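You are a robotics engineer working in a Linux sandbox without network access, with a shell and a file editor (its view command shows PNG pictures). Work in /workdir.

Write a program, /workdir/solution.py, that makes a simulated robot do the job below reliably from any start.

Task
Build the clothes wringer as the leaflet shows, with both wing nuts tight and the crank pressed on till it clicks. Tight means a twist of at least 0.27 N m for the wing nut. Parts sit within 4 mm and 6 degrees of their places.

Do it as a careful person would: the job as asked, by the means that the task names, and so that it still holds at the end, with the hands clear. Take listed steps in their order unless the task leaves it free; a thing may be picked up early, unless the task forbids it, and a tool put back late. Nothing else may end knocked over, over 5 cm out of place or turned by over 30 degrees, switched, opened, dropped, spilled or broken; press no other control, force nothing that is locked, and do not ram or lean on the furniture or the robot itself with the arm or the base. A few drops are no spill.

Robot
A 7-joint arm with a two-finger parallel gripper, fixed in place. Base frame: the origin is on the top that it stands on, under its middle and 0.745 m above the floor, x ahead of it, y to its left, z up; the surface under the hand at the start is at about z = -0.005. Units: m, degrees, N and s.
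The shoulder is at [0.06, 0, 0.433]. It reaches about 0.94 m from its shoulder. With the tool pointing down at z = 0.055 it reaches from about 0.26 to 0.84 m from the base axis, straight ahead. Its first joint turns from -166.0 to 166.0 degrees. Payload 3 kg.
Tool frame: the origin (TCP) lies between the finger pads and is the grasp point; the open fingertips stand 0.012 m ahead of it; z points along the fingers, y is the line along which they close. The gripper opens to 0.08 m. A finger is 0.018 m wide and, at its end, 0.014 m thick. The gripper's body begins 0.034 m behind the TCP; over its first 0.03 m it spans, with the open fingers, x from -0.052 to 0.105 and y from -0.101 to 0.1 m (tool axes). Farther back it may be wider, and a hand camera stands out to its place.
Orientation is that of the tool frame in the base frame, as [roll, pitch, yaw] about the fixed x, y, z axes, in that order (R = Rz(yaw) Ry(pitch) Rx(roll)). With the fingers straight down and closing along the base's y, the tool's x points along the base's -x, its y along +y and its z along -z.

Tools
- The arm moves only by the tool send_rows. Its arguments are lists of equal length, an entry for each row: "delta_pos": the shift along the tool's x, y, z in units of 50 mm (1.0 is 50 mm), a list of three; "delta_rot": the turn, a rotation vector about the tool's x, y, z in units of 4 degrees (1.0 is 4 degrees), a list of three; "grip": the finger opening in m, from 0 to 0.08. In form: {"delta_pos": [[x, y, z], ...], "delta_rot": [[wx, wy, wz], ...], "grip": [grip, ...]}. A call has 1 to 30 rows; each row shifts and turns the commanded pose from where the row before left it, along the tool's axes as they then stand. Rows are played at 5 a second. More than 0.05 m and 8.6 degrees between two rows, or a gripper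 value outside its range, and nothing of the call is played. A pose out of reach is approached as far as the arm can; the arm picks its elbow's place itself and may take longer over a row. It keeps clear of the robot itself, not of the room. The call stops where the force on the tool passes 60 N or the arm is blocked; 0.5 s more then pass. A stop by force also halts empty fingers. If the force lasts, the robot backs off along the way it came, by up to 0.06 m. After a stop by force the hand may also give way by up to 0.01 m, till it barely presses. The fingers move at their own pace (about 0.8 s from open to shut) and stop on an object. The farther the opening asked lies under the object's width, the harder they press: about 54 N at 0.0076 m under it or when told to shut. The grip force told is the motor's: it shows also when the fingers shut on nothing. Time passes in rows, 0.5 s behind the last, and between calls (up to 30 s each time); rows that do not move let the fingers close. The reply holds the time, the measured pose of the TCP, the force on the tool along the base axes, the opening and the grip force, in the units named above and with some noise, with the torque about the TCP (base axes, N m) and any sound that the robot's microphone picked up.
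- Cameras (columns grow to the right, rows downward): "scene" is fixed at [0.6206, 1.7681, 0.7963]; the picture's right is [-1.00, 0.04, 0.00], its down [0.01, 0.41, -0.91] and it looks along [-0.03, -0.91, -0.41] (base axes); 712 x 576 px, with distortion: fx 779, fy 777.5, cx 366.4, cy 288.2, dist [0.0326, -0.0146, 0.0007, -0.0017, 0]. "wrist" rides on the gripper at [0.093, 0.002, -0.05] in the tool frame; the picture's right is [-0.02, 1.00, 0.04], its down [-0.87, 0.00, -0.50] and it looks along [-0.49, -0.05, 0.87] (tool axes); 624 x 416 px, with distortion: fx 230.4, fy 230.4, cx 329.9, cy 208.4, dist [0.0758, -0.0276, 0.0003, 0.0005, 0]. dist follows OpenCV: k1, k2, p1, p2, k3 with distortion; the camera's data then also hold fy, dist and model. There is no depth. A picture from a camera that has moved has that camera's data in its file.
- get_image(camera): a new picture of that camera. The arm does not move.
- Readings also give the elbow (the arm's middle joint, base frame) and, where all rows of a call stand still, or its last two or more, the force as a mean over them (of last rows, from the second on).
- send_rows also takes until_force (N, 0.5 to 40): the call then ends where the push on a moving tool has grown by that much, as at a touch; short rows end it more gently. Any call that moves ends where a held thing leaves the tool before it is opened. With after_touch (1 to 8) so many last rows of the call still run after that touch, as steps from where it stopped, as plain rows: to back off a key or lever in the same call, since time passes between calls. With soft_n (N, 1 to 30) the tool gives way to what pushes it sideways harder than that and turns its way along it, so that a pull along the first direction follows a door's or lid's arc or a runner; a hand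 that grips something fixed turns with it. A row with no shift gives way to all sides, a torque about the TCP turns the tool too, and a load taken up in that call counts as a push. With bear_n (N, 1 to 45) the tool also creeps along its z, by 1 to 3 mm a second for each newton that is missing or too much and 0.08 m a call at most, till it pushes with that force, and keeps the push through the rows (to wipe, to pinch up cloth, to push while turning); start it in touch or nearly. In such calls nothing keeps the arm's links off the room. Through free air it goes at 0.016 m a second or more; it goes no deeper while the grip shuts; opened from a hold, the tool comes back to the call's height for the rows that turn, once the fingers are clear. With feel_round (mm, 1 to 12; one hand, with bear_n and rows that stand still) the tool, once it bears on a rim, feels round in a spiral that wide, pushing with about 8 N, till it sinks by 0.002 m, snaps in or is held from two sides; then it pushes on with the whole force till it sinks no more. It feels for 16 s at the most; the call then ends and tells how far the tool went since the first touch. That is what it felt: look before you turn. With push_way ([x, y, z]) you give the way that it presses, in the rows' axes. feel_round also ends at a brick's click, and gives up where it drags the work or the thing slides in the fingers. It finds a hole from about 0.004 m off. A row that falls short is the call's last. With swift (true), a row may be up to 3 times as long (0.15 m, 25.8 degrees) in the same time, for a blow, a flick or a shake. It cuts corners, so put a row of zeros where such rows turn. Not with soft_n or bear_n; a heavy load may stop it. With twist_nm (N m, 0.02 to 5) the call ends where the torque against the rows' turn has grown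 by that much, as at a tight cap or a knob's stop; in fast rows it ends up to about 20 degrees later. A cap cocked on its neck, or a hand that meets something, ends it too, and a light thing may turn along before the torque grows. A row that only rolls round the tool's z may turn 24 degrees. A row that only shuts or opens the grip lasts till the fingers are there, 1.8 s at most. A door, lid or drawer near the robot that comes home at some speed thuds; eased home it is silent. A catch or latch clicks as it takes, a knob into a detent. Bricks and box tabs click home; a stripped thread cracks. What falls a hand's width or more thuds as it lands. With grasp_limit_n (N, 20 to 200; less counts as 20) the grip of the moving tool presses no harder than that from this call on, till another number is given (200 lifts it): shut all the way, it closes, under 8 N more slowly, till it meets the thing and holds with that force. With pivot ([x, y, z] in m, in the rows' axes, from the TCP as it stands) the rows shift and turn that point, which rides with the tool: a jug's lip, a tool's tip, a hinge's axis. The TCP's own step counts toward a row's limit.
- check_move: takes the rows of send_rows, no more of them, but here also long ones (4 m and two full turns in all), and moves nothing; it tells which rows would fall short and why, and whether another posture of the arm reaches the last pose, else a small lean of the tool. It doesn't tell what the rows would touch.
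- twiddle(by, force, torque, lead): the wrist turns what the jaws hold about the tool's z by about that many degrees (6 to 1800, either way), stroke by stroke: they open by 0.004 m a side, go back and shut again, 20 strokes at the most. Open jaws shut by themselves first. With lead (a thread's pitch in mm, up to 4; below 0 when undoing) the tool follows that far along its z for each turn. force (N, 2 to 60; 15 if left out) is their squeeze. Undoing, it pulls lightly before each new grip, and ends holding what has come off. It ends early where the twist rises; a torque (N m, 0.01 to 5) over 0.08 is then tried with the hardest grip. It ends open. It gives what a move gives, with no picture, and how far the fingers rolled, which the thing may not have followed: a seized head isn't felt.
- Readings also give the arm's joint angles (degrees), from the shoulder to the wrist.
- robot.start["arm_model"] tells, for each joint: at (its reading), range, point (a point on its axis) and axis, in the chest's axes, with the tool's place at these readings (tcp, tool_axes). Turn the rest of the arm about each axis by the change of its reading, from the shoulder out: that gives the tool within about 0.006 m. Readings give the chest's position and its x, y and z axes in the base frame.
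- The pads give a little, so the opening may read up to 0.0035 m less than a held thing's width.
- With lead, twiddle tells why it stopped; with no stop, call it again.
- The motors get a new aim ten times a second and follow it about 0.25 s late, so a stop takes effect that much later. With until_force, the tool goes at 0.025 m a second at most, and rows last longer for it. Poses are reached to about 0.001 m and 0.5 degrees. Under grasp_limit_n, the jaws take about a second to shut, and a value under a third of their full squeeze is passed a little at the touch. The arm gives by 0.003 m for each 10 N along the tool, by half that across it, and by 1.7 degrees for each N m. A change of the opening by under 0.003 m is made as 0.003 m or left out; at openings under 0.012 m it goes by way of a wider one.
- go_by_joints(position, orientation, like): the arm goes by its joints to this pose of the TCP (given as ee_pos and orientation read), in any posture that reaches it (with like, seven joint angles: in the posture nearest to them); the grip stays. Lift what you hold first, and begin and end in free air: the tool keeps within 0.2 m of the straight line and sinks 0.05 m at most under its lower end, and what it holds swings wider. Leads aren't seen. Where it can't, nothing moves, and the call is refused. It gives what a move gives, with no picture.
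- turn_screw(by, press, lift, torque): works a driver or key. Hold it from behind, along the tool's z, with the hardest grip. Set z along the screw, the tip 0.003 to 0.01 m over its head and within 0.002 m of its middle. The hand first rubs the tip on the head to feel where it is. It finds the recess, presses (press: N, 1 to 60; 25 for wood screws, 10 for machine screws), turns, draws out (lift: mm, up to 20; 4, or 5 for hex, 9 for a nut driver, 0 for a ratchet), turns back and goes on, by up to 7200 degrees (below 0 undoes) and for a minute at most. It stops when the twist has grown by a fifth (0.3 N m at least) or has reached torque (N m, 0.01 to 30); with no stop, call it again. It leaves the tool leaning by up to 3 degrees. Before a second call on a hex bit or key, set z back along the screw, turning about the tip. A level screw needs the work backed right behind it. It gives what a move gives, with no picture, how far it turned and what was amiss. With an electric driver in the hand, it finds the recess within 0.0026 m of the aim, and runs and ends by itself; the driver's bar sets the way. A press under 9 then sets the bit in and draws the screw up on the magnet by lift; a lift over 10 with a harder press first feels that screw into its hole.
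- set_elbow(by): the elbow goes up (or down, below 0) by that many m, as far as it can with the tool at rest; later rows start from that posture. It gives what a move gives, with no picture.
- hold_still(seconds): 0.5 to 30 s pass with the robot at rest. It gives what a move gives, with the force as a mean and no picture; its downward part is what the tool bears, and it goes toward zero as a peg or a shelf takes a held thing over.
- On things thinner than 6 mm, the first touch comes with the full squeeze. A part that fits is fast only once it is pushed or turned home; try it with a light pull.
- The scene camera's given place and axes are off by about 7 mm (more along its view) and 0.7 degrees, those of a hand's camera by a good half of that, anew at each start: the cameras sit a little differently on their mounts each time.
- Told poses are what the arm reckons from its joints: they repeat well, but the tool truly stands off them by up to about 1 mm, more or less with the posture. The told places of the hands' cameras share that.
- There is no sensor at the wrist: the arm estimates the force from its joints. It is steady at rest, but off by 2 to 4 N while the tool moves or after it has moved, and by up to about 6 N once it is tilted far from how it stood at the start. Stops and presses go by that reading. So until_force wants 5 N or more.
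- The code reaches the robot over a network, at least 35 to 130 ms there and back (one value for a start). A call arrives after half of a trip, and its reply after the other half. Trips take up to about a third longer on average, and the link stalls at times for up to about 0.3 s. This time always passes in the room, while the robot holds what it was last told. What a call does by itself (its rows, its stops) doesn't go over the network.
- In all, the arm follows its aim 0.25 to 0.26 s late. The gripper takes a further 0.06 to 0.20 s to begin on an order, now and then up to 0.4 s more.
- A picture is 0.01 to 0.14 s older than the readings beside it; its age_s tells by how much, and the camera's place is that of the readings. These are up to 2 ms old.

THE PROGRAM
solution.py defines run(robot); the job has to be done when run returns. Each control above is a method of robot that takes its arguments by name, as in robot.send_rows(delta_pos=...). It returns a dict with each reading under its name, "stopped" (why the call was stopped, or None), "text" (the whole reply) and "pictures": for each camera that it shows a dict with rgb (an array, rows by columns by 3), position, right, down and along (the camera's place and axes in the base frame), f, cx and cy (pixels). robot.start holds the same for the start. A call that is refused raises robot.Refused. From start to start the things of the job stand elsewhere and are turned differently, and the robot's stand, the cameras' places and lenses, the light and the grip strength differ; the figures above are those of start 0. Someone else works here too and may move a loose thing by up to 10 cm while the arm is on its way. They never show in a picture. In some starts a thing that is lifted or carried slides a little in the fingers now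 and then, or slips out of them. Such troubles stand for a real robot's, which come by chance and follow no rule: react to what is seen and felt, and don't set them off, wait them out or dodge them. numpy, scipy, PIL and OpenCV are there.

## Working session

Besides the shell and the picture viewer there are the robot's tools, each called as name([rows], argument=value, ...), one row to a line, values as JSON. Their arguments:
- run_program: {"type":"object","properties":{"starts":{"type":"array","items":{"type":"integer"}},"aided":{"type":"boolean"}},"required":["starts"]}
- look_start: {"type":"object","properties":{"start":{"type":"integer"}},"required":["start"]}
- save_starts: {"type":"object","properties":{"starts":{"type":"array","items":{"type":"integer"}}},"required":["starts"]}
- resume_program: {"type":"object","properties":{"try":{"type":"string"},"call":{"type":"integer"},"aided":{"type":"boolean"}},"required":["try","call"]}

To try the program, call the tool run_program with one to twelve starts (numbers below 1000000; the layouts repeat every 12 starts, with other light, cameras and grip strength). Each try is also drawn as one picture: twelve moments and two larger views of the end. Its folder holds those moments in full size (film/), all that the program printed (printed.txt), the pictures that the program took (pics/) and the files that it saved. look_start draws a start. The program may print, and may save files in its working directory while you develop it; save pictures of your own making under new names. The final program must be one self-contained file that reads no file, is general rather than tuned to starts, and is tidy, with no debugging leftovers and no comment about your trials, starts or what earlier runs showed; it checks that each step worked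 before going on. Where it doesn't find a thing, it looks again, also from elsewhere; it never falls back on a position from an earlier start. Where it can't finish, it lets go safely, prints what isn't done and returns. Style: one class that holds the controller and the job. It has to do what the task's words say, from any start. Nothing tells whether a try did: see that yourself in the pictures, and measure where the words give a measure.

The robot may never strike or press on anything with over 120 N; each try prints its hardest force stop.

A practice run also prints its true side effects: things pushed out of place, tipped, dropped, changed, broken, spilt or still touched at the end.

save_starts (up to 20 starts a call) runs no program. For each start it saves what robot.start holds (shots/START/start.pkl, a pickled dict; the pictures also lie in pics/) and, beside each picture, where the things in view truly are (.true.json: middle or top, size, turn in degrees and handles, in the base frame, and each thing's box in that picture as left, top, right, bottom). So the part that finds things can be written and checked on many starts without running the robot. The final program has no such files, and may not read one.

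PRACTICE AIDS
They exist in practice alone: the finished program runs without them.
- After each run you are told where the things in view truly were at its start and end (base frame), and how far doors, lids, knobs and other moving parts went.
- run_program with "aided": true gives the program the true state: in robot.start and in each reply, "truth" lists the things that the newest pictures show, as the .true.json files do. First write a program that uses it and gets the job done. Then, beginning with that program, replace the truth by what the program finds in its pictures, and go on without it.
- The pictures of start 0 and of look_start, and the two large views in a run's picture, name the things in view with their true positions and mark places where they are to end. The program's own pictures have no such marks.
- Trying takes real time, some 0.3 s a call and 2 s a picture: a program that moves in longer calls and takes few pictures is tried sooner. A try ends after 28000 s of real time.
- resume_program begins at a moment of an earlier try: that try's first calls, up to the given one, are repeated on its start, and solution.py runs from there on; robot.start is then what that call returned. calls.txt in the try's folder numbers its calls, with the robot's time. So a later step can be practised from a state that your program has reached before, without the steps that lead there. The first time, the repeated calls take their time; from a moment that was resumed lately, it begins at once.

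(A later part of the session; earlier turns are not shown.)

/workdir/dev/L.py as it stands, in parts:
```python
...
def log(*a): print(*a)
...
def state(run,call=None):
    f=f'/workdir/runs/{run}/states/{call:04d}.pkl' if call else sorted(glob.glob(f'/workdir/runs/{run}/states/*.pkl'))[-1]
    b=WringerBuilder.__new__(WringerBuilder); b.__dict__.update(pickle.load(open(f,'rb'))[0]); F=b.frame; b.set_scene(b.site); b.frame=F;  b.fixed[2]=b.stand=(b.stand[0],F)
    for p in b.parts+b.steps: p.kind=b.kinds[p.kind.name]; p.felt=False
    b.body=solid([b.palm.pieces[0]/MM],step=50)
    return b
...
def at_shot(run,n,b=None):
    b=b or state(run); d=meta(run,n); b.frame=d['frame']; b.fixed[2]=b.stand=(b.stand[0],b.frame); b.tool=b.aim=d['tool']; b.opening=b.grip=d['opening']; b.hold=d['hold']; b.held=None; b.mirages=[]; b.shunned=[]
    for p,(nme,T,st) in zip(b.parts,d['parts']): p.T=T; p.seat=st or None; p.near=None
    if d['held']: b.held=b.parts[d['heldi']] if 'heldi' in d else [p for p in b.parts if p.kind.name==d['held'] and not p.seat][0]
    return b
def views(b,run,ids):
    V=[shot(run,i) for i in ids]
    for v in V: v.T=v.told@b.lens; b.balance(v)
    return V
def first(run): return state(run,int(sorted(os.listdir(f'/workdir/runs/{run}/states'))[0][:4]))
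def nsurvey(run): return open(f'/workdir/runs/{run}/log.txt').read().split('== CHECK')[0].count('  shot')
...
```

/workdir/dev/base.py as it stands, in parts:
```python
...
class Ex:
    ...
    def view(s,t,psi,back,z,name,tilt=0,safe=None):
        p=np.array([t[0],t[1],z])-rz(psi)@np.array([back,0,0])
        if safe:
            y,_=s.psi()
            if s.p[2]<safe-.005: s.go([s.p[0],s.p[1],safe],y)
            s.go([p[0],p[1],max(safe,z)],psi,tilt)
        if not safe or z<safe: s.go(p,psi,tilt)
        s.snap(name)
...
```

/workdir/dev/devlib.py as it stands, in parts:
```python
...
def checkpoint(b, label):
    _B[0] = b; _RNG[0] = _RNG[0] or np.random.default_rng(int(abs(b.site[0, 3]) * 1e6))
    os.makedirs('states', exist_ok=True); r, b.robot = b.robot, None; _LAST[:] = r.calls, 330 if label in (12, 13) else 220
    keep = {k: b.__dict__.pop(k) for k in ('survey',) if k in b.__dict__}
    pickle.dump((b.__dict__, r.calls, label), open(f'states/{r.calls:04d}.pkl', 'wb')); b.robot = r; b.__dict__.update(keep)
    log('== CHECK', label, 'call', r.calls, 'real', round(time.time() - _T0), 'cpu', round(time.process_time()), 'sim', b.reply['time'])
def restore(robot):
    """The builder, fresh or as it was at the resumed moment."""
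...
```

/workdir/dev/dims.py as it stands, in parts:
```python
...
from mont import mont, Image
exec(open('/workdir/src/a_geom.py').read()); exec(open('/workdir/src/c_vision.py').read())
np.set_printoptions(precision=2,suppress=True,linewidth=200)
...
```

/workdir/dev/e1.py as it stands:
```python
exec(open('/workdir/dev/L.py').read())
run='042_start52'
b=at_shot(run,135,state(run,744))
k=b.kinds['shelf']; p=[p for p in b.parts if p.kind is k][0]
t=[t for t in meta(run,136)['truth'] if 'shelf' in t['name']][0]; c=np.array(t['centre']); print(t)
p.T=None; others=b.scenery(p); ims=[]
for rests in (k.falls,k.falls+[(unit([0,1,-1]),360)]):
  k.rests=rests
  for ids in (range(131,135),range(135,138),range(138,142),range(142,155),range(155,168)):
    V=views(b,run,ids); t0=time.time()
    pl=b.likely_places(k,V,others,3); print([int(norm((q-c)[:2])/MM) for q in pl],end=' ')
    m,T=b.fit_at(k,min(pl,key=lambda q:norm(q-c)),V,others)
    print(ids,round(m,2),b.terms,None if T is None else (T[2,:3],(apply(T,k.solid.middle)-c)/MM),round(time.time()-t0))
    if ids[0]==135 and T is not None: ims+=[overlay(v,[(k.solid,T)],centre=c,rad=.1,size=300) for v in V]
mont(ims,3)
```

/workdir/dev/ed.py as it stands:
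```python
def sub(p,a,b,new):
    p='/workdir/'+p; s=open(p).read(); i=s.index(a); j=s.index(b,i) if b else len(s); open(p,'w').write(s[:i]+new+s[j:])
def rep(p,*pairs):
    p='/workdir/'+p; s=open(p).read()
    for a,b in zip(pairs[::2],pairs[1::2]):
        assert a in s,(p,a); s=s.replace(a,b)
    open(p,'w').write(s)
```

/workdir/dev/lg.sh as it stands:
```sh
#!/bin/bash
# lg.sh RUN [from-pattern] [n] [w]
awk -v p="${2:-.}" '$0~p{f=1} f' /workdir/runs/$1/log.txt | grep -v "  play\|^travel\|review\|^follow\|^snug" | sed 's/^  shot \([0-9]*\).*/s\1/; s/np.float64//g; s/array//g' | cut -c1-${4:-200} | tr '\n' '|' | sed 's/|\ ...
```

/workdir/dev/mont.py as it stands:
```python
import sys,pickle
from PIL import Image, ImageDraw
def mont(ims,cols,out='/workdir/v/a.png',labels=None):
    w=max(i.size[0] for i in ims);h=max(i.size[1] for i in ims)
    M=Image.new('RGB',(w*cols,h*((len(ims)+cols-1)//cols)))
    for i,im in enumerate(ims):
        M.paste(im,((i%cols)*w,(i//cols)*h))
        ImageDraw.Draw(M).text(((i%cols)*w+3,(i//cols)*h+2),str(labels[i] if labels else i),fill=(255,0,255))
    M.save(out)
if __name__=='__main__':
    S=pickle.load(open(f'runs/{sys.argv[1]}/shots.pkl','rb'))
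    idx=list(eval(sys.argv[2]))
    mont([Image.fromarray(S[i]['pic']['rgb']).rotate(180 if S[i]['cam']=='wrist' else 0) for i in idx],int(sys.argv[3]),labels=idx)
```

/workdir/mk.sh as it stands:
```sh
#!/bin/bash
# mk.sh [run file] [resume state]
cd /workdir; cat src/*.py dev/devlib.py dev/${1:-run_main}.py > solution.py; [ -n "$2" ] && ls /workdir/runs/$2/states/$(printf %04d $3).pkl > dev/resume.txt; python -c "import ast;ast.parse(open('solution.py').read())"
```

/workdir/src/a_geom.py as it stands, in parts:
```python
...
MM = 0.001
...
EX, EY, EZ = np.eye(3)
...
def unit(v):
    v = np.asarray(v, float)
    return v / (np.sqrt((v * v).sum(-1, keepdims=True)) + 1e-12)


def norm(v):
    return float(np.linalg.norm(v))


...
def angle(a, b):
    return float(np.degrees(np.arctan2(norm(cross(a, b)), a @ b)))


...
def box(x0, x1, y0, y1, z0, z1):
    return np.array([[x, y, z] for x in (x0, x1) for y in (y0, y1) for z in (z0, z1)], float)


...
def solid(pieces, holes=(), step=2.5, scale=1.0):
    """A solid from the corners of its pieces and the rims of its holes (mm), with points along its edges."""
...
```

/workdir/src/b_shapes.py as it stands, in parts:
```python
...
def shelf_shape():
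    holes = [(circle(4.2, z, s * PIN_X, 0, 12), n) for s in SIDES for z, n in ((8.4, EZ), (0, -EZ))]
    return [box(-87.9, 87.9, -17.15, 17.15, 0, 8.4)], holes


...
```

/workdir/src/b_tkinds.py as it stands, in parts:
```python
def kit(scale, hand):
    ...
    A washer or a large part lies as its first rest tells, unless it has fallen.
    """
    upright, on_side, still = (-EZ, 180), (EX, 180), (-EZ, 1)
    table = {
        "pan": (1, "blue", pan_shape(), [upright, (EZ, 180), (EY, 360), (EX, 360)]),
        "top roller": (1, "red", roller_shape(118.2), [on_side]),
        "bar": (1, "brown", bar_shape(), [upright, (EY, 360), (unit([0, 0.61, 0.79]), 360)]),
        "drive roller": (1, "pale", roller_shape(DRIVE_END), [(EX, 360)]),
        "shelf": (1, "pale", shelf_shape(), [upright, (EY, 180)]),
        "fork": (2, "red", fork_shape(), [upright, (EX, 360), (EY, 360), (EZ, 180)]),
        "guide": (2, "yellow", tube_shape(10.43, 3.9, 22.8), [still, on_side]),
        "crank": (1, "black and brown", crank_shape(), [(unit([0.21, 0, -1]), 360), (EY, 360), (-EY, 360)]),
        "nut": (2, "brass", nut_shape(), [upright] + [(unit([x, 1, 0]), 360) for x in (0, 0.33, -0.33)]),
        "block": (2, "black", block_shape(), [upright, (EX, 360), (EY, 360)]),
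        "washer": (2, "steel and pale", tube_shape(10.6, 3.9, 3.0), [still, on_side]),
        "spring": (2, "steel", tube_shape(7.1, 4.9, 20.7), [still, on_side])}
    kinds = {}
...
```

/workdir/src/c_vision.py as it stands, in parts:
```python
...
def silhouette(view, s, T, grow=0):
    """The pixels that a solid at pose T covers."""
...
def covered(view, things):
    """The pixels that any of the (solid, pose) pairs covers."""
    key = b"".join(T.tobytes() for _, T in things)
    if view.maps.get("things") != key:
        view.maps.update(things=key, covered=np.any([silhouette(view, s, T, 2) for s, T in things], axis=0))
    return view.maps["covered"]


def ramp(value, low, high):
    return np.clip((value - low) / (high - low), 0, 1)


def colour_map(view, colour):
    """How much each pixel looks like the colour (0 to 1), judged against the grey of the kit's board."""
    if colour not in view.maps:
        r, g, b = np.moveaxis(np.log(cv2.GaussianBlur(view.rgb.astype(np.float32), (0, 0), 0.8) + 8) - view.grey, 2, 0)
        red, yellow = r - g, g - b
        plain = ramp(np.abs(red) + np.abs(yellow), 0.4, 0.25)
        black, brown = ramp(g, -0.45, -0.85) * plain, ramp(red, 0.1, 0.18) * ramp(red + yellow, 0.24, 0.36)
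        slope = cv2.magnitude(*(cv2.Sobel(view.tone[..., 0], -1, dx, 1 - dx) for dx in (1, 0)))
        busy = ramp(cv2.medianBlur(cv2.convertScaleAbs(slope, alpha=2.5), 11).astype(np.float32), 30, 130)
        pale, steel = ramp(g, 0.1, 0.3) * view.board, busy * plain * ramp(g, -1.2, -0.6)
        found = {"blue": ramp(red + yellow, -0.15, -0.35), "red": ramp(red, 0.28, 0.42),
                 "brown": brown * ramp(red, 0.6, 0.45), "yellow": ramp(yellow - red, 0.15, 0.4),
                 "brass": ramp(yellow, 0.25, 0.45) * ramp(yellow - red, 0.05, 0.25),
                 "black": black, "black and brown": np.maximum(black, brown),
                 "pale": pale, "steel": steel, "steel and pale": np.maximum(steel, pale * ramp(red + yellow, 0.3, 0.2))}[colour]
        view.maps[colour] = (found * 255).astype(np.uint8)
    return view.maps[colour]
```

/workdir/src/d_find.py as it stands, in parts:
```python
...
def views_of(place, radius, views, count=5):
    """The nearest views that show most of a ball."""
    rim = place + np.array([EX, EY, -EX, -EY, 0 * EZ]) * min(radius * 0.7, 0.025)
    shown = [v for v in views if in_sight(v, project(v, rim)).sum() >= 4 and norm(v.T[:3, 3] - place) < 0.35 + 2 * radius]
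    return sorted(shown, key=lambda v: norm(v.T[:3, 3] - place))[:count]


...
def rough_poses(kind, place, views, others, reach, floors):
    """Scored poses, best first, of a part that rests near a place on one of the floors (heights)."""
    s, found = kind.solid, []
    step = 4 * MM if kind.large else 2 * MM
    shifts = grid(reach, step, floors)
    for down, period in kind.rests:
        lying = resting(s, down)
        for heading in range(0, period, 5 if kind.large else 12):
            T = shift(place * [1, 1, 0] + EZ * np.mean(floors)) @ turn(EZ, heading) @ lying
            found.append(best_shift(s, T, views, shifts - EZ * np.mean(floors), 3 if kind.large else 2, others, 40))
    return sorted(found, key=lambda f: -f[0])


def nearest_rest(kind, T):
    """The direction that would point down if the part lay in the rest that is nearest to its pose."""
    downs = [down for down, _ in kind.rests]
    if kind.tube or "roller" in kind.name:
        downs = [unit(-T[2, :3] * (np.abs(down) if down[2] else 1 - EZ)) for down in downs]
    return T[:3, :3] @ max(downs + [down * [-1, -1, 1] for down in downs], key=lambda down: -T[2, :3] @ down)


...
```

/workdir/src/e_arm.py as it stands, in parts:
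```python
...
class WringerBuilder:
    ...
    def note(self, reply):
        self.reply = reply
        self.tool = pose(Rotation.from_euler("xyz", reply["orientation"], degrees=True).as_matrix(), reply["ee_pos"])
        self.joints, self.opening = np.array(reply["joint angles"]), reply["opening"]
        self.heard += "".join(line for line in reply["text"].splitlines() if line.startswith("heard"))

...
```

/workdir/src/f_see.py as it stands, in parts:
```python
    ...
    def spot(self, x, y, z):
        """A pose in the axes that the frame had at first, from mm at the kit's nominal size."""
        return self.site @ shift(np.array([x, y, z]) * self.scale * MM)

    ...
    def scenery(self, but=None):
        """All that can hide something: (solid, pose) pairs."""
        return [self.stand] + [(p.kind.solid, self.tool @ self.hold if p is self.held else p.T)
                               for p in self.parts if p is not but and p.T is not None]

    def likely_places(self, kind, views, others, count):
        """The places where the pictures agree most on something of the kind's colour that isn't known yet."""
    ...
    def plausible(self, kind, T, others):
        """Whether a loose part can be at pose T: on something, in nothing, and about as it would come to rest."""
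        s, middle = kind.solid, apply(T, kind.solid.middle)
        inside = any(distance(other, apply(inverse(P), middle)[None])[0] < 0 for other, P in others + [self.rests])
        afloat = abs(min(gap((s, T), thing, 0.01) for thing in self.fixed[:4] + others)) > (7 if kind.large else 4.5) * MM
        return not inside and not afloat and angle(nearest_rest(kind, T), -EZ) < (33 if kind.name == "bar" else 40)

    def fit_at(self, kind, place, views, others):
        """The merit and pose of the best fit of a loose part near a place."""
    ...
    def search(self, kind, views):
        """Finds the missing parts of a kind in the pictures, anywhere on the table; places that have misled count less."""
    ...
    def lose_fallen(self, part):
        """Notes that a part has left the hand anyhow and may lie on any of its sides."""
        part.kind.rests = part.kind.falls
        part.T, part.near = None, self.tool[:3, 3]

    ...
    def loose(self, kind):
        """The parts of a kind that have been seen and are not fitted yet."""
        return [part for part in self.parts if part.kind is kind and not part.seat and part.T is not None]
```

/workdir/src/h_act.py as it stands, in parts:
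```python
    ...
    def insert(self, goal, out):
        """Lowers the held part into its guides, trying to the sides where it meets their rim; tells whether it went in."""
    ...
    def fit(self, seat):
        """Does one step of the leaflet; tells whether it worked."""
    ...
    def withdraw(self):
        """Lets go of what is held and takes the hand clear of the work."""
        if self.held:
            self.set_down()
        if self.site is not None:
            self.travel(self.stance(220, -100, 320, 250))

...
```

```bash
cd /workdir && cat > dev/e2.py <<'E'
exec(open('/workdir/dev/L.py').read())
def col(v,m):
    r,g,b_=np.moveaxis(np.log(cv2.GaussianBlur(v.rgb.astype(np.float32),(0,0),.8)+8)-v.grey,2,0)
    return np.c_[(r-g)[m],(g-b_)[m],g[m]]
for k in range(48,60):
    run=f'042_start{k}'; b=first(run); V=views(b,run,range(2,nsurvey(run)+1)); out=[]
    for name in ('shelf','drive roller','bar'):
        p=[p for p in b.parts if p.kind.name==name][0]
        C=np.vstack([col(v,silhouette(v,p.kind.solid,p.T)&v.free&~covered(v,b.scenery(p))) for v in views_of(p.T[:3,3],.09,V)]); out.append(np.median(C,0))
    for pt in ((450,-100,-10),(330,-130,-1)):
        T=b.spot(*pt); s=solid([box(-25,25,-80,80,-1,0)],step=50)
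        C=np.vstack([col(v,silhouette(v,s,T)&v.free) for v in V]); out.append(np.median(C,0))
    print(k,*out,np.percentile(C[:,0]+C[:,1],85).round(2))
run='042_start52'; b=at_shot(run,135,state(run,744)); k=b.kinds['shelf']; k.rests=k.falls+[(unit([0,1,-1]),360)]
p=[p for p in b.parts if p.kind is k][0]; V=views(b,run,range(131,142)); m,T=b.fit_at(k,np.array([.409,.467,.017]),V,b.scenery(p))
print(m,[np.median(col(v,silhouette(v,k.solid,T)&v.free),0) for v in V])
E
python dev/e2.py
```

```text
48 [0.17 0.25 0.3 ] [0.06 0.18 0.52] [0.31 0.36 0.17] [0.1  0.13 0.35] [-0.   -0.04  0.12] -0.02
49 [0.09 0.29 0.41] [0.03 0.17 0.41] [0.18 0.38 0.24] [0.04 0.11 0.56] [-0.01 -0.02  0.09] 0.06
50 [0.12 0.29 0.43] [0.05 0.16 0.54] [0.24 0.6  0.18] [0.02 0.11 0.4 ] [-0.01 -0.03  0.07] -0.01
51 [0.12 0.18 0.29] [0.06 0.11 0.27] [0.21 0.36 0.12] [0.09 0.07 0.44] [-0.   -0.01  0.08] 0.0
52 [0.1  0.19 0.37] [0.03 0.11 0.48] [0.33 0.33 0.12] [0.05 0.07 0.65] [-0.01 -0.02  0.15] -0.01
53 [0.08 0.21 0.47] [0.02 0.07 0.38] [0.25 0.41 0.11] [0.04 0.13 0.56] [-0.01 -0.01  0.07] 0.68
54 [0.14 0.22 0.42] [0.06 0.12 0.46] [0.27 0.41 0.14] [0.06 0.14 0.39] [ 0.   -0.02  0.05] 0.01
55 [0.11 0.19 0.35] [0.05 0.13 0.32] [0.29 0.37 0.18] [0.06 0.12 0.26] [-0.   -0.01  0.03] 0.0
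56 [0.14 0.3  0.54] [0.05 0.17 0.54] [0.29 0.31 0.32] [0.08 0.13 0.44] [-0.01 -0.02  0.08] 0.01
57 [0.1  0.26 0.43] [0.04 0.12 0.45] [0.19 0.44 0.33] [0.05 0.06 0.67] [ 0.   -0.02  0.07] -0.0
58 [0.12 0.25 0.26] [0.06 0.12 0.23] [0.17 0.23 0.13] [0.07 0.09 0.3 ] [-0.01 -0.02  0.03] -0.0
59 [0.16 0.23 0.53] [0.06 0.14 0.38] [0.24 0.5  0.21] [0.09 0.11 0.49] [ 0.   -0.01 -0.12] 0.95
0.6915946807225434 [array([0.11, 0.24, 0.23], dtype=float32), array([0.12, 0.25, 0.14], dtype=float32), array([0.12, 0.25, 0.11], dtype=float32), array([0.11, 0.27, 0.22], dtype=float32), array([0.12, 0.26, 0.16], dtype=float32), array([0.14, 0.28, 0.02], dtype=float32), array([0.12, 0.25, 0.12], dtype=float32), array([0.11, 0.23, 0.2 ], dtype=float32), array([0.12, 0.25, 0.12], dtype=float32), array([0.13, 0.27, 0.06], dtype=float32), array([0.12, 0.25, 0.16], dtype=float32)]
```

```bash
cd /workdir && python - <<'E'
import sys; sys.path.insert(0,'dev')
from ed import *
sub('src/c_vision.py','''        plain = ramp(np.abs(red)''','''        view.maps[colour] =''','''        warm, plain = red + yellow, ramp(np.abs(red) + np.abs(yellow), 0.4, 0.25)
        black, brown = ramp(g, -0.45, -0.85) * plain, ramp(red, 0.1, 0.18) * ramp(warm, 0.24, 0.36)
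        slope = cv2.magnitude(*(cv2.Sobel(view.tone[..., 0], -1, dx, 1 - dx) for dx in (1, 0)))
        busy = ramp(cv2.medianBlur(cv2.convertScaleAbs(slope, alpha=2.5), 11).astype(np.float32), 30, 130)
        pale, steel = ramp(g, 0.1, 0.3) * view.board, busy * plain * ramp(g, -1.2, -0.6)
        found = {"blue": ramp(warm, -0.15, -0.35), "red": ramp(red, 0.28, 0.42),
                 "brown": brown * ramp(red, 0.6, 0.45), "yellow": ramp(yellow - red, 0.15, 0.4),
                 "brass": ramp(yellow, 0.25, 0.45) * ramp(yellow - red, 0.05, 0.25),
                 "wood": ramp(warm + 0.12 * view.board, 0.24, 0.34) * ramp(warm, 0.7, 0.55) * ramp(g, -0.5, -0.2),
                 "black": black, "black and brown": np.maximum(black, brown), "pale": pale, "steel": steel,
                 "steel and pale": np.maximum(steel, pale * ramp(warm, 0.3, 0.2))}[colour]
''')
rep('src/b_tkinds.py','''"shelf": (1, "pale", shelf_shape(), [upright, (EY, 180)]),''','''"shelf": (1, "wood", shelf_shape(), [upright, (EY, 180)]),''')
rep('src/d_find.py','''    for down, period in kind.rests:
        lying''','''    leaning = [(unit([0, 1, -1]), 360)] if kind.large and len(kind.rests) > 1 else []
    for down, period in kind.rests + leaning:
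        lying''')
rep('src/f_see.py','''        return not inside and not afloat and angle(nearest_rest(kind, T), -EZ) < (33 if kind.name == "bar" else 40)
''','''        lean = 40 if not kind.large else 33 if len(kind.rests) == 1 else 55
        return not inside and not afloat and angle(nearest_rest(kind, T), -EZ) < lean
''')
E
sed -i 's/for rests in (k.falls,k.falls+\[(unit(\[0,1,-1\]),360)\]):/for rests in (k.falls,):/' dev/e1.py; python dev/e1.py
cat > dev/e2.py <<'E'
exec(open('/workdir/dev/L.py').read())
for run in sys.argv[2:]:
    b=first(run); V=views(b,run,range(1,nsurvey(run)+1)); k=b.kinds[sys.argv[1]]; b.mirages=[]
    old=[p.T for p in b.parts if p.kind is k]; order=list(b.kinds)
    for p in b.parts:
        if order.index(p.kind.name)>=order.index(k.name): p.T=None
    pl=b.likely_places(k,V,b.scenery(),3); b.search(k,V)
    print(run,[int(norm((q-old[0][:3,3])[:2])/MM) for q in pl],[(round(float(m),2),int(min(norm((T-o)[:3,3]) for o in old)/MM)) for m,T in b.found[:3]],flush=True)
E
python dev/e2.py shelf 042_start{48..59}
```

```text
{'name': 'feed shelf', 'centre': [0.409, 0.467, 0.017], 'size': [0.183, 0.036, 0.009], 'yaw': 136.0, 'tilt': 129, 'foot_top_z': [0.0, 0.034]}
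[34, 42] range(131, 135) 0.84 (0.63, 0.83, 0.0) (array([ 0.01, -0.76,  0.65]), array([ 1.24, -1.12, -0.02])) 2
[36, 38, 129] range(135, 138) 0.81 (0.61, 0.82, 0.0) (array([ 0.01, -0.76,  0.65]), array([ 1.2 , -1.46, -0.15])) 1
[36, 42, 311] range(138, 142) 0.85 (0.65, 0.82, 0.0) (array([ 0.  , -0.76,  0.65]), array([ 1.07, -1.37, -0.02])) 2
[755, 37, 47] range(142, 155) 0.8 (0.63, 0.68, 0.02) (array([ 0.  , -0.77,  0.64]), array([ 1.16, -1.39,  0.74])) 2
[32, 38, 750] range(155, 168) 0.86 (0.67, 0.78, 0.0) (array([ 0.  , -0.77,  0.64]), array([ 0.77, -1.11,  0.15])) 2
042_start48 [24, 740, 733] [(0.89, 0), (0.42, 778)]
042_start49 [12, 738] [(0.85, 0)]
042_start50 [18, 738, 535] [(1.0, 0)]
042_start51 [8, 744, 467] [(0.9, 0)]
042_start52 [18, 22, 763] [(0.92, 0), (0.92, 0), (0.47, 797)]
042_start53 [25, 487, 288] [(0.84, 0), (0.37, 503)]
042_start54 [10, 751, 549] [(1.03, 0), (0.47, 786)]
042_start55 [9, 724, 254] [(0.97, 0), (0.43, 758)]
042_start56 [23, 727, 330] [(0.9, 0)]
042_start57 [14, 744, 323] [(0.96, 0), (0.44, 779), (0.32, 363)]
042_start58 [13, 741, 273] [(0.94, 0)]
042_start59 [20, 733, 738] [(0.93, 0)]
```

```bash
cd /workdir && sed -n 758,764p runs/042_start52/calls.txt | cut -c1-150; cat > dev/run_x.py <<'E'
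def run(robot):
    b, label = restore(robot)
    b.note(b.robot.hold_still(seconds=0.5)); b.aim, b.grip = b.tool, b.opening
    b.lose_fallen(b.loose(b.kinds['shelf'])[0])
    for n, seat in enumerate(b.steps):
        if not seat.done:
            checkpoint(b, n); seat.done = b.fit(seat)
            if not seat.done: print('FAILED', n); break
    b.withdraw()
E
./mk.sh run_x 042_start52 744
```

```text
758 1618.4 s send_rows
759 1618.5 s get_image
760 1622.3 s send_rows
761 1622.4 s get_image
762 1626.0 s send_rows
763 1626.0 s get_image
764 1629.5 s send_rows
```

```bash
cd /workdir && sed -n 740,746p runs/042_start52/calls.txt | cut -c1-150; grep -c "raise Refused" runs/042_start52/log.txt
```

```text
740 1581.3 s send_rows
741 1583.1 s send_rows
742 1584.5 s send_rows
743 1586.0 s hold_still
744 1590.1 s send_rows
745 1590.1 s get_image
746 1594.0 s send_rows
18
```

resume_program(try="042_start52", call=743, aided=true)

```text
start 52: the program ran to its end; ended at 1958 s after 189 calls; force stops 0; side effects: none; picture: runs/043_start52/film.png
truly, at the start (base frame, m): drip pan middle [0.624, 0.358, 0.011], turned -34.0 degrees; drive roller middle [0.744, 0.156, 0.024], turned -35.0 degrees; top roller middle [0.673, 0.193, 0.024], turned -35.0 degrees; top bar middle [0.866, 0.082, 0.017], turned 63.0 degrees; feed shelf middle [0.424, 0.504, 0.013], turned 148.0 degrees; bearing fork middle [0.19, 0.342, 0.032], turned -45.0 degrees; pressure block middle [0.313, 0.453, 0.013], turned 85.0 degrees; coil spring middle [0.125, 0.531, 0.001], turned 87.0 degrees; cloth guide middle [0.328, 0.509, 0.012], turned 125.0 degrees; steel washer middle [0.203, 0.573, 0.01], turned 146.0 degrees; bearing fork middle [0.201, 0.417, 0.032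], turned 38.0 degrees; pressure block middle [0.374, 0.608, 0.013], turned -74.0 degrees; coil spring middle [0.174, 0.527, 0.011], turned -114.0 degrees; cloth guide middle [0.241, 0.392, 0.012], turned 71.0 degrees; steel washer middle [0.249, 0.642, 0.01], turned 143.0 degrees; wringer crank middle [0.388, 0.459, 0.034], turned 145.0 degrees
truly, at the end (base frame, m): drip pan middle [0.469, 0.258, 0.023], turned -39.0 degrees; drive roller middle [0.461, 0.265, 0.062], turned 51.0 degrees; top roller middle [0.469, 0.26, 0.101], turned -129.0 degrees; top bar middle [0.469, 0.261, 0.16], turned -39.0 degrees; feed shelf middle [0.494, 0.293, 0.03], turned 142.0 degrees; bearing fork middle [0.553, 0.192, 0.076], turned -39.0 degrees; pressure block middle [0.553, 0.192, 0.12], turned -39.0 degrees; cloth guide middle [0.33, 0.509, 0.012], turned 125.0 degrees; steel washer middle [0.54, 0.176, 0.159], turned 65.0 degrees; bearing fork middle [0.385, 0.327, 0.076], turned 141.0 degrees; pressure block middle [0.386, 0.327, 0.12], turned 141.0 degrees; cloth guide middle [0.242, 0.393, 0.012], turned 71.0 degrees; steel washer middle [0.399, 0.344, 0.159], turned 55.0 degrees; wringer crank middle [0.39, 0.46, 0.034], turned 145.0 degrees; wing nut middle [0.267, 0.545, 0.008], turned 174.0 degrees; wing nut middle [0.399, 0.344, 0.171], turned -85.0 degrees
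FAILED 14
```

```bash
cd /workdir && grep -n "60 N\|passed" runs/042_start58/log.txt | cut -c1-260; n=$(grep -n -m1 "60 N\|passed" runs/042_start58/log.txt | cut -d: -f1); sed -n "$((n-12)),$((n+10))p" runs/042_start58/log.txt | cut -c1-190
```

```text
633:  play 2 {'grasp_limit_n': 30} at [ 229.2 -128.9   19.8] err [1.7 0.3 5.6] 0.42 [0.6, -0.3, 10.7] open 0.0224 q [23.0, 48.0, 12.0, 121.0, -40.0, 15.0, 10.0] stopped in row 1: the force on the tool passed its limit at 60 N (the readings are from after the s
travel [ 229.9 -126.7   45.9] [73, 80] False
  play 4  at [ 229.7 -126.1   51.4] err [-0.3 -0.5  0.6] 0.22 [-0.5, 0.8, -0.6] open 0.0479 q [19.0, 43.0, 16.0, 125.0, -38.0, 17.0, 8.0] 
  play 3 {'until_force': 10} at [ 230.  -126.8   45.5] err [-0.3 -0.3  0.3] 0.1 [0.4, 0.4, 0.3] open 0.0479 q [20.0, 44.0, 15.0, 124.0, -39.0, 16.0, 9.0] 
  shot 96 call 358 real 1520 cpu 154 sim 730.7
  review shelf 2 0.7
  review guide 1 0.76
  review guide 1 0.89
  review crank 1 0.55
inspect nut 0.79 (0.6, 0.79, 0.0) moved [-0.2  0.5  0. ] 0.3 
  play 2  at [ 230.3 -126.5   33.2] err [-0.5 -0.5  0. ] 0.42 [0.2, 0.8, -0.2] open 0.0479 q [21.0, 45.0, 14.0, 123.0, -40.0, 15.0, 10.0] 
  play 8 {'until_force': 9} at [ 230.5 -126.9   17. ] err [-0.6 -0.3 -0.1] 0.28 [0.2, 0.2, -0.5] open 0.0479 q [22.0, 48.0, 13.0, 122.0, -40.0, 15.0, 10.0] 
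  play 2 {'until_force': 9} at [ 230.  -127.    14.2] err [-0.2 -0.4  0. ] 0.21 [0.0, 0.2, -0.2] open 0.0479 q [23.0, 48.0, 12.0, 121.0, -40.0, 14.0, 10.0] 
  play 2 {'grasp_limit_n': 30} at [ 229.2 -128.9   19.8] err [1.7 0.3 5.6] 0.42 [0.6, -0.3, 10.7] open 0.0224 q [23.0, 48.0, 12.0, 121.0, -40.0, 15.0, 10.0] stopped in row 1: the force on th
took nut width 35.6 22.4 [1.6 1.7 5.7] 13.6
  play 6  at [ 229.1 -127.1   37.9] err [-1.2 -1.3 -6.9] 0.32 [-0.3, 0.5, -2.4] open 0.0035 q [21.0, 45.0, 14.0, 124.0, -39.0, 16.0, 9.0] stopped in row 6: the held thing left the tool; the 
ASKEW nut 0.0028 0.0224
travel [  -2.6 -180.5   59.9] [110, 110] False
  play 20  at [  -1.9 -180.4   59.4] err [-0.5  0.4 -0.6] 0.22 [-1.2, 0.5, -0.3] open 0.0028 q [15.0, 49.0, 4.0, 105.0, -6.0, 27.0, 53.0] 
  play 27 {'until_force': 7} at [  -2.4 -181.3   37.2] err [ 0.6  0.6 46.7] 0.14 [-1.4, 0.4, 0.7] open 0.0028 q [15.0, 52.0, 4.0, 103.0, -6.0, 25.0, 53.0] stopped in row 11: the force on the
  play 19 {'until_force': 9} at [  -2.1 -180.6   36.8] err [ 0.3  0.  46.8] 0.14 [-1.3, 1.7, -0.7] open 0.0028 q [15.0, 52.0, 4.0, 103.0, -6.0, 25.0, 53.0] stopped in row 4: the force on the
  play 2  at [  -2.3 -180.6   36.7] err [ 0.1 -0.1 -0.1] 0.0 [-1.0, 1.7, -0.8] open 0.0077 q [15.0, 52.0, 4.0, 103.0, -6.0, 25.0, 53.0] 
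  play 8  at [  -2.2 -180.4   62.2] err [ 0.  -0.3  0.3] 0.1 [-1.4, 0.1, -2.4] open 0.0077 q [15.0, 49.0, 4.0, 105.0, -6.0, 27.0, 53.0] 
travel [  -2.2 -180.4  124.4] [66, 129] False
```

```bash
cd /workdir; bash dev/lg.sh 043_start52 . 40 170
```

```text
resumed 14 744 [0.5942, 0.4197, 0.2424] [0.4727, 0.2605, 0.2404]
== CHECK 14 call 745 real 2074 cpu 2 sim 1602.1|s1|s2|s3|s4
SEEK shelf 4 [((0.93), ([ 176.7, -172.5,    7.3]))]
plan shelf moves 1 cost 13.9 at [ 178.6 -175.5    7.3] up [-0. -0.  1.] l14 h3 > l38 h360 drop 21 w37 G[-20.8  -2.3  13.6] |s5|s6
inspect shelf 0.96 (0.74, 0.89, 0.05) moved [-0.  -0.1  0.4] 0.2 TRUE[-2.  -0.1  0.1] tilt 0
took shelf width 36.7 35.2 [ 0.1  0.5 -0.6] 43.1|s7
hold shelf 0.6 [-0.1  0.  -0.1] [-0.1  0.1  0.3] [0.67, 0.65] TRUE[-1.8  0.3  0.3] tilt 23 TRUE[-1.7  0.2  0.5] tilt 23
DROPPED shelf 0.0 0.0352|s8|s9|s10|s11
SEEK shelf 4 [((0.34), ([  51.8, -254.7,    0.1])), ((0.32), ([-165.8, -251.5,    4.4])), ((0.32), ([ -43.5, -254.7,    0.6]))]|s12
seen shelf 1 [0.3, 0.31, 0.31] [-0.6  0.8  0.2] 2.0 merit 0.21 seat TRUE[ -3.1 -12.5  42.4] tilt 90|s13|s14
seen shelf 3 [0.19, 0.19, 0.19] [ 0.5  0.1 -0.9] 0.5 merit 0.13 seat TRUE[ -3.1 -12.5  42.4] tilt 90
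NOT SEATED
LOST shelf|s15|s16|s17|s18
SEEK shelf 4 [((0.34), ([  53.8, -251.4,    3.3])), ((0.34), ([  90.4, -251.6,    2.8])), ((0.33), ([  15.7, -251.4,    3.5]))]|s19|s20|s21|s22|s23|s24|s25|s26|s27|s28|s29|s30|s31
SEEK shelf 13 [((0.47), ([-612.1,   24.7,    4.5])), ((0.44), ([-613. , -135.2,    3.3]))]
NO PLAN shelf|s32|s33|s34|s35|s36|s37|s38|s39|s40|s41|s42|s43|s44
SEEK shelf 13 [((0.53), ([-611. , -180.9,    4. ]))]|s45|s46|s47
EXAMINE shelf 3
inspect shelf 0.4 (0.31, 0.9, 0.52) moved [0. 0. 0.] 0.0 TRUE[-608.8 -140.   -22.2] tilt 90
LOST shelf
NO PLAN shelf|s48|s49|s50|s51
SEEK shelf 4 [((0.47), ([-525.3, -287.3,    1.4])), ((0.43), ([-343.1, -286.4,    1.7])), ((0.36), ([-579. ,  -92.3,    2.6]))]|s52|s53|s54
EXAMINE shelf 3
inspect shelf 0.42 (0.33, 0.76, 0.41) moved [0. 0. 0.] 0.0 TRUE[-527.1 -243.4  -24.7] tilt 90
NO PLAN shelf
DRAG shelf None
LOST shelf|s55|s56|s57|s58
SEEK shelf 4 [((0.44), ([-606.4, -115.4,    6.9])), ((0.34), ([-378.1, -244.2,   11.2])), ((0.33), ([-148.5, -244.2,   10.3]))]|s59|s60|s61
EXAMINE shelf 3
inspect shelf 0.44 (0.22, 0.84, 0.41) moved [10.7  7.  -2.9] 3.2 TRUE[-608.5  -86.5  -22.6] tilt 90
NO PLAN shelf
DRAG shelf None
LOST shelf|s62|s63|s64|s65
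SEEK shelf 4 []|s66|s67|s68|s69|s70|s71|s72|s73|s74|s75|s76|s77|s78
SEEK shelf 13 [((0.53), ([-608.7,  -63.2,    5.1])), ((0.5), ([590.2, 123.4,  12.4]))]|s79|s80|s81
EXAMINE shelf 3
inspect shelf 0.45 (0.23, 0.79, 0.38) moved [ 8.4  5.6 -1.1] 14.1 TRUE[-609.3  -31.8  -23.1] tilt 90
NO PLAN shelf
DRAG shelf None
LOST shelf|s82|s83|s84|s85
```

View /workdir/runs/043_start52/film.png

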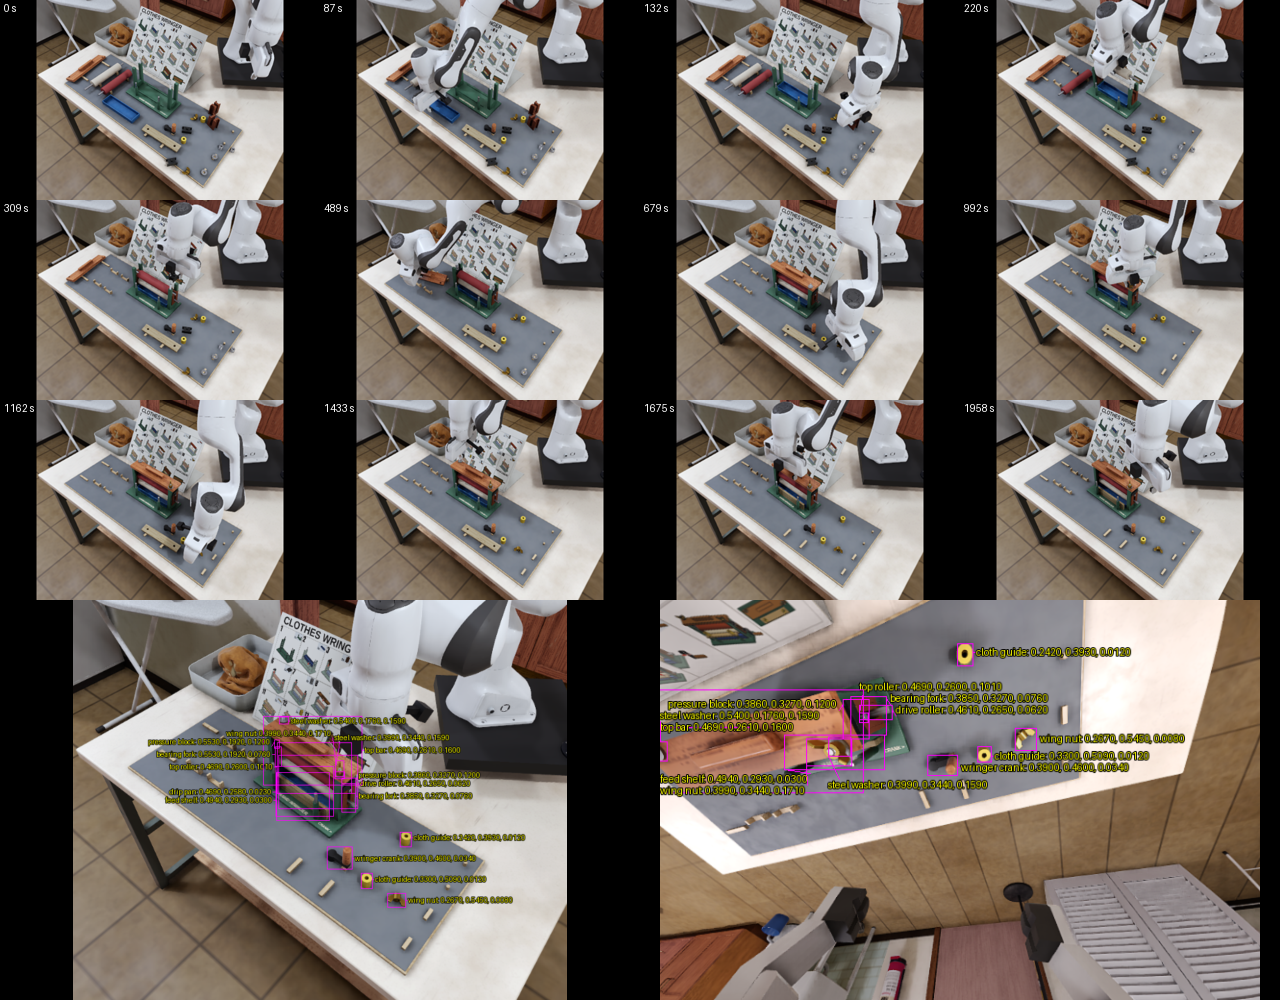

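```bash
cd /workdir && awk '/took shelf/{f=1} f' runs/043_start52/log.txt | head -12 | cut -c1-250; for f in runs/0{24,25,26,27,28,29,30,31,42}_start*/log.txt; do [ -f $f ] && ! grep -q INJECT $f && awk -v r=${f:5:11} '/^took/{t=$2; n=0; split("",P)} /  play/{n++; match($0,/at \[[^]]*\]/); P[n]=substr($0,RSTART+3,RLENGTH-3)} /^DROPPED/{print r,$2,n,P[1],P[n]}' $f; done | tr -s ' '
```

```text
took shelf width 36.7 35.2 [ 0.1  0.5 -0.6] 43.1
  play 6  at [ 157.9 -179.    45.6] err [-0.1  0.2 -0.3] 0.28 [0.3, 1.8, -1.6] open 0.0352 q [55.0, 56.0, -3.0, 90.0, 2.0, 48.0, -97.0] 
travel [-20.7 -61.7 120.6] [110, 141] False
  play 11  at [-20.4 -77.2 139.9] err [-0.2  0.2 -0.4] 0.26 [0.6, 1.5, -2.9] open 0.0352 q [46.0, 49.0, -11.0, 88.0, -3.0, 79.0, -108.0] 
  play 10 {'until_force': 10} at [-20.9 -62.1 120.4] err [ 0.2  0.4 -0.5] 0.26 [0.1, 2.4, -0.7] open 0.0352 q [46.0, 49.0, -11.0, 92.0, -3.0, 76.0, -108.0] 
  shot 7 call 766 real 2115 cpu 7 sim 1638.2
hold shelf 0.6 [-0.1  0.  -0.1] [-0.1  0.1  0.3] [0.67, 0.65] TRUE[-1.8  0.3  0.3] tilt 23 TRUE[-1.7  0.2  0.5] tilt 23
  play 3  at [-20.4 -61.5 113.7] err [-0.2  0.4 -0.4] 0.3 [0.1, 1.8, -0.1] open 0.004 q [46.0, 50.0, -11.0, 92.0, -4.0, 75.0, -107.0] stopped in row 3: the held thing left the tool; the commanded pose is now the measured one
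DROPPED shelf 0.0 0.0352
  play 3  at [-20.3 -61.6 109.2] err [-0.4  0.1 -0.4] 0.08 [1.0, 1.8, -0.8] open 0.0 q [46.0, 51.0, -11.0, 91.0, -3.0, 75.0, -107.0] 
travel [-20.3 -61.4 199.5] [150, 200] False
  play 21  at [-20.6 -61.7 200.2] err [0.4 0.1 0.7] 0.09 [0.4, 4.5, -1.0] open 0.08 q [21.0, 22.0, 11.0, 127.0, -8.0, 31.0, -197.0] 
024_start10 pan 1 [ -88.3 -172.1 41.6] [ -88.3 -172.1 41.6]
024_start10 washer 1 [380.9 -90.9 42.2] [380.9 -90.9 42.2]
024_start4/ spring 1 [396.4 -48.2 42.7] [396.4 -48.2 42.7]
024_start4/ bar 1 [-435.3 -38.1 58.9] [-435.3 -38.1 58.9]
024_start4/ shelf 1 [ 177.1 -174.2 46.4] [ 177.1 -174.2 46.4]
024_start6/ bar 0 
025_start24 bar 0 
025_start26 bar 1 [-422. -7.9 42.9] [-422. -7.9 42.9]
025_start26 nut 1 [ -29.8 -186.6 40.3] [ -29.8 -186.6 40.3]
025_start26 nut 0 
025_start26 nut 0 
025_start26 guide 1 [ 301. -212.3 42.6] [ 301. -212.3 42.6]
025_start32 shelf 1 [ 139.3 -188.6 45.8] [ 139.3 -188.6 45.8]
025_start33 bar 0 
025_start33 nut 0 
025_start35 spring 1 [471.5 -88.1 39.2] [471.5 -88.1 39.2]
025_start35 spring 1 [459.4 -48.4 38.9] [459.4 -48.4 38.9]
031_start36 spring 2 [399.6 -15.5 42.9] [320. -61.4 103.9]
031_start36 spring 2 [ 305.5 -131.5 40.2] [ 303.8 -127.3 73.9]
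031_start37 block 3 [203.4 11.6 40.9] [ -37.2 -139.8 101.1]
031_start38 crank 1 [ 158.4 -223.3 39. ] [ 158.4 -223.3 39. ]
031_start38 crank 2 [ 154. -222.9 38.2] [ 173.9 -208. 108.4]
031_start39 bar 2 [-418.3 -109.5 41.3] [-339.7 -129. 109.2]
031_start42 bar 2 [ -81.4 -183.2 54.3] [ -70.5 -161.4 125.6]
031_start42 washer 35 [ 391.1 -177.1 41.3] [ 23.9 -146.4 125.8]
031_start42 nut 2 [353.6 107.9 31.5] [198.3 1.5 201.8]
042_start50 washer 3 [386.2 -93.1 41.6] [ -39.7 -139.7 148.8]
042_start50 crank 1 [ 312.1 -175.1 39.9] [ 312.1 -175.1 39.9]
042_start52 bar 2 [-420. -48.6 45.2] [-265.5 -72.2 108.9]
042_start52 nut 2 [ 332.6 -113.4 39.6] [ 333.4 -112.1 70. ]
042_start52 nut 1 [ 325. -181.5 38.5] [ 325. -181.5 38.5]
042_start52 shelf 2 [ 141.6 -178.7 44.9] [ 115.7 -163.2 113.5]
042_start57 block 2 [222.5 -47. 41.1] [221.3 -46.1 140.4]
042_start57 washer 2 [390. -97.4 42.1] [ 372.9 -100.9 139. ]
042_start57 shelf 1 [ 159.1 -174.1 46.7] [ 159.1 -174.1 46.7]
042_start58 pan 1 [ -89.3 -172.8 45.1] [ -89.3 -172.8 45.1]
042_start58 bar 2 [-424.3 -38.6 54.3] [-372.6 -33.2 131.3]
042_start59 pan 2 [ -21.3 -187. 45.6] [ -21.4 -185.6 60.8]
042_start59 guide 3 [219.9 35.5 45.1] [ -65.7 -139.8 102. ]
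```

```bash
cd /workdir && bash dev/lg.sh 042_start48 "CHECK 12" 44 150 | grep -v "^stroke"; echo; bash dev/lg.sh 042_start57 "CHECK 13" 26 150 | grep -v "^stroke"
```

```text
== CHECK 12 call 314 real 1401 cpu 144 sim 610.5
plan nut moves 2 cost 19.6 at [368.2 -26.9   7. ] up [ 0.3  0.9 -0. ] l20 h352 > l53 h222 drop 0 w37 G[ 2.5  8.4 20.5] |s75|s76
inspect nut 0.77 (0.56, 0.87, 0.02) moved [-0.3 -0.  -0. ] 0.6 
took nut width 36.9 0.0 [-1.   0.  -0.4] 30.8
TAKE FAILED|s77|s78|s79
EXAMINE nut 3
inspect nut 0.06 (0.07, 0.13, 0.09) moved [ 2.3 -1.9 -0. ] 3.6 
wider 0.29
LOST nut|s80|s81|s82|s83
SEEK nut 4 [((0.75), ([378.6,  -9.8,   7. ])), ((0.35), ([ 657. , -119.1,   -8.8]))]
plan nut moves 2 cost 21.6 at [378.6  -9.8   7. ] up [ 0.3  0.9 -0. ] l20 h337 > l53 h222 drop 0 w37 G[ 2.5  8.4 20.5] |s84|s85
inspect nut 0.78 (0.56, 0.88, 0.01) moved [-0.1  0.1  0. ] 1.1 
took nut width 36.9 0.0 [-0.   0.4 -0.8] 29.9
TAKE FAILED|s86|s87|s88
EXAMINE nut 3
inspect nut 0.02 (0.03, 0.01, 0.01) moved [-3.4  2.5 -0.1] 27.9 
LOST nut|s89|s90|s91|s92
SEEK nut 4 [((0.73), ([434.2, -26.3,   3.2]))]|s93|s94|s95
EXAMINE nut 3
inspect nut 0.73 (0.54, 0.74, 0.0) moved [-0.  -0.   0.1] 0.5 |s96|s97|s98
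EXAMINE nut 3
inspect nut 0.79 (0.58, 0.84, 0.0) moved [-0.1  0.2 -0.1] 0.7 
plan nut moves 1 cost 1.2 at [434.2 -26.3   3.3] up [-0.  -0.8 -0.6] l0 h25 > l0 h250 drop 0 w35 G[ 2.8 -5.2  7.5] PINCH|s99|s100
inspect nut 0.83 (0.59, 0.9, 0.0) moved [-0.1 -0.2 -0. ] 1.0 
took nut width 34.9 12.0 [-0.4  0.   0.4] 27.4|s101|s102|s103
EXAMINE nut 3
inspect nut 0.15 (0.05, 0.08, 0.1) moved [ 9.2  0.  -2.8] 11.9 
wider 0.27
LOST nut|s104|s105|s106
EXAMINE nut 3
inspect nut 0.8 (0.59, 0.83, 0.0) moved [-0.1  0.   0. ] 0.0 
plan nut moves 1 cost 2.9 at [217.5   6.6   6.9] up [-0.3 -0.9  0. ] l0 h205 > l0 h250 drop 0 w32 G[-5.  -6.3 12. ] PINCH|s107|s108
inspect nut 0.74 (0.54, 0.79, 0.0) moved [-0.1  0.   0. ] 0.9 |s109|s110|s111|s112
SEEK nut 4 [((0.76), ([ -39. , -198.3,    6.8])), ((0.37), ([-249.4,   -4. ,    6.8])), ((0.37), ([-253.3, -125.9,    6.9]))]
plan nut moves 3 cost 26.3 at [ -39.  -198.3    6.8] up [ 0.3 -0.9 -0. ] l2 h271 > l2 h103 drop 0 w37 G[ 1.9 -6.3 18. ] |s113|s114
inspect nut 0.76 (0.58, 0.74, 0.0) moved [-0.3  0.4 -0.1] 1.0 
took nut width 36.9 35.8 [ 0.1 -0.5 -0.6] 38.5|s115
hold nut 0.4 [-0.1 -0.1 -0.3] [ 0.2 -0.1 -0.1] [0.49, 0.5]  
plan nut moves 2 cost 15.7 at [ 298.2 -110.2    6.9] up [ 0.3 -0.9  0. ] l45 h283 > l28 h100 drop 0 w37 G[ 2.6 -8.8 20.4] |s116|s117
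inspect nut 0.75 (0.58, 0.7, 0.0) moved [-0.4  1.2 -0.1] 1.7 
took nut width 36.9 35.6 [ 1.   0.6 -0.7] 39.2|s118
hold nut 0.2 [-0.1  0.1 -0. ] [-0.1 -0.2  0.1] [0.53, 0.52]  
plan nut moves 1 cost 5.5 at [ 300.6 -120.2   -0.5] up [0. 0. 1.] l0 h355 > l0 h0 drop 0 w15 G[ 0.  0. 14.] |s119|s120
inspect nut 0.8 (0.61, 0.77, 0.0) moved [ 0.1  0.1 -0. ] 0.4 

== CHECK 13 call 485 real 2052 cpu 153 sim 985.8
plan nut moves 2 cost 21.4 at [330.  -54.3   7. ] up [ 0.3 -0.9 -0. ] l20 h284 > l53 h286 drop 0 w38 G[ 2.5 -8.3 21. ] |s108|s109
inspect nut 0.82 (0.59, 0.93, 0.0) moved [-0.6  0.4 -0. ] 0.9 
took nut width 37.6 0.0 [-0.1 -0.4 -0.7] 24.3
TAKE FAILED|s110|s111|s112
EXAMINE nut 3
inspect nut 0.08 (0.02, 0.16, 0.11) moved [ 3.5  3.2 -0. ] 9.2 
wider 0.27
LOST nut|s113|s114|s115|s116
SEEK nut 4 [((0.78), ([320. , -72.9,   7. ]))]
plan nut moves 2 cost 17.4 at [320.  -72.9   7. ] up [ 0.3 -0.9 -0. ] l20 h214 > l53 h286 drop 0 w38 G[ 2.5 -8.3 21. ] |s117|s118
inspect nut 0.81 (0.6, 0.84, 0.0) moved [-0.1  0.2 -0.2] 0.5 
took nut width 37.6 9.6 [-0.4  0.8 -0.7] 34.9
TAKE FAILED|s119|s120|s121
EXAMINE nut 3
inspect nut 0.08 (0.03, 0.33, 0.16) moved [-0.5 -1.1  0.1] 0.5 
wider 0.23
LOST nut|s122|s123|s124|s125
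SEEK nut 4 [((0.81), ([309.5, -68.7,   6.9]))]
plan nut moves 2 cost 19.5 at [309.5 -68.7   6.9] up [ 0.3 -0.9 -0. ] l20 h239 > l53 h286 drop 0 w38 G[ 2.5 -8.3 21. ] |s126|s127
inspect nut 0.85 (0.61, 0.93, 0.0) moved [-0.1  0.3  0. ] 0.9 
took nut width 37.6 36.7 [-0.4  0.1 -0.8] 34.7|s128
hold nut 0.4 [-0.1 -0.1 -0.2] [ 0.5  0.  -0.2] [0.58, 0.58]  
plan nut moves 1 cost 5.7 at [306.3 -81.7  -0.5] up [0. 0. 1.] l0 h182 > l0 h360 drop 0 w15 G[ 0.   0.  14.2] |s129|s130
inspect nut 0.87 (0.66, 0.84, 0.0) moved [ 0.6  0.3 -0.2] 1.8 
took nut width 15.2 14.8 [0.2 0.3 0.4] 34.5|s131
```

```bash
cd /workdir && cat > dev/takes.py <<'E'
import glob,re,sys,collections
S=collections.defaultdict(list)
for f in sorted(glob.glob('/workdir/runs/0*_start*/log.txt')):
    if int(f.split('/')[3][:3])<int(sys.argv[2]): continue
    L=open(f).read().split('\n'); plan=None
    for i,l in enumerate(L):
        if l.startswith('plan '): plan=l
        if l.startswith('took '+sys.argv[1]) and plan:
            nxt=[]
            for m in L[i+1:]:
                if m.startswith(('plan ','== ')): break
                nxt.append(m)
            t=' '.join(nxt); out='F' if 'TAKE FAILED' in t else 'I' if 'INJECT' in t else 'D' if 'DROPPED' in t else 'A' if 'ASKEW' in t else 'S' if 'SLID' in t else '.'
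            up=[abs(float(x)) for x in re.search(r'up \[([^]]*)',plan)[1].split()]; G=[round(abs(float(x))) for x in re.search(r'G\[([^]]*)',plan)[1].split()]
            lean=int(re.search(r'\] l(\d+)',plan)[1])
            S[(tuple(up),'PINCH' if 'PINCH' in plan else (int(re.search(r' w(\d+)',plan)[1])//10,round(lean/10)*10,G[2]))].append(out)
for k in sorted(S,key=str): print(k,''.join(S[k]))
E
python dev/takes.py nut 26
```

```text
((0.0, 0.0, 1.0), (1, 0, 14)) ...........S..................................S..
((0.0, 0.0, 1.0), (1, 10, 14)) .....
((0.0, 0.0, 1.0), (3, 0, 21)) ..
((0.0, 0.0, 1.0), (3, 10, 21)) ..
((0.0, 0.8, 0.5), 'PINCH') .D
((0.0, 0.8, 0.6), 'PINCH') .
((0.0, 1.0, 0.0), 'PINCH') .
((0.0, 1.0, 0.0), (3, 40, 16)) S.
((0.0, 1.0, 0.0), (3, 40, 19)) S..
((0.0, 1.0, 0.3), 'PINCH') ..
((0.3, 0.9, 0.0), 'PINCH') .FF....DA....A.
((0.3, 0.9, 0.0), (3, 0, 18)) D.......
((0.3, 0.9, 0.0), (3, 0, 19)) ...
((0.3, 0.9, 0.0), (3, 20, 16)) FFF
((0.3, 0.9, 0.0), (3, 20, 20)) .F........F..FF...F..
((0.3, 0.9, 0.0), (3, 20, 21)) I...F...FF.
((0.3, 0.9, 0.0), (3, 20, 22)) ..F..
((0.3, 0.9, 0.0), (3, 40, 20)) ...F..........
((0.3, 0.9, 0.0), (3, 40, 21)) ....D..
((0.3, 0.9, 0.0), (3, 50, 20)) ...
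((0.3, 0.9, 0.0), (3, 50, 21)) .
```

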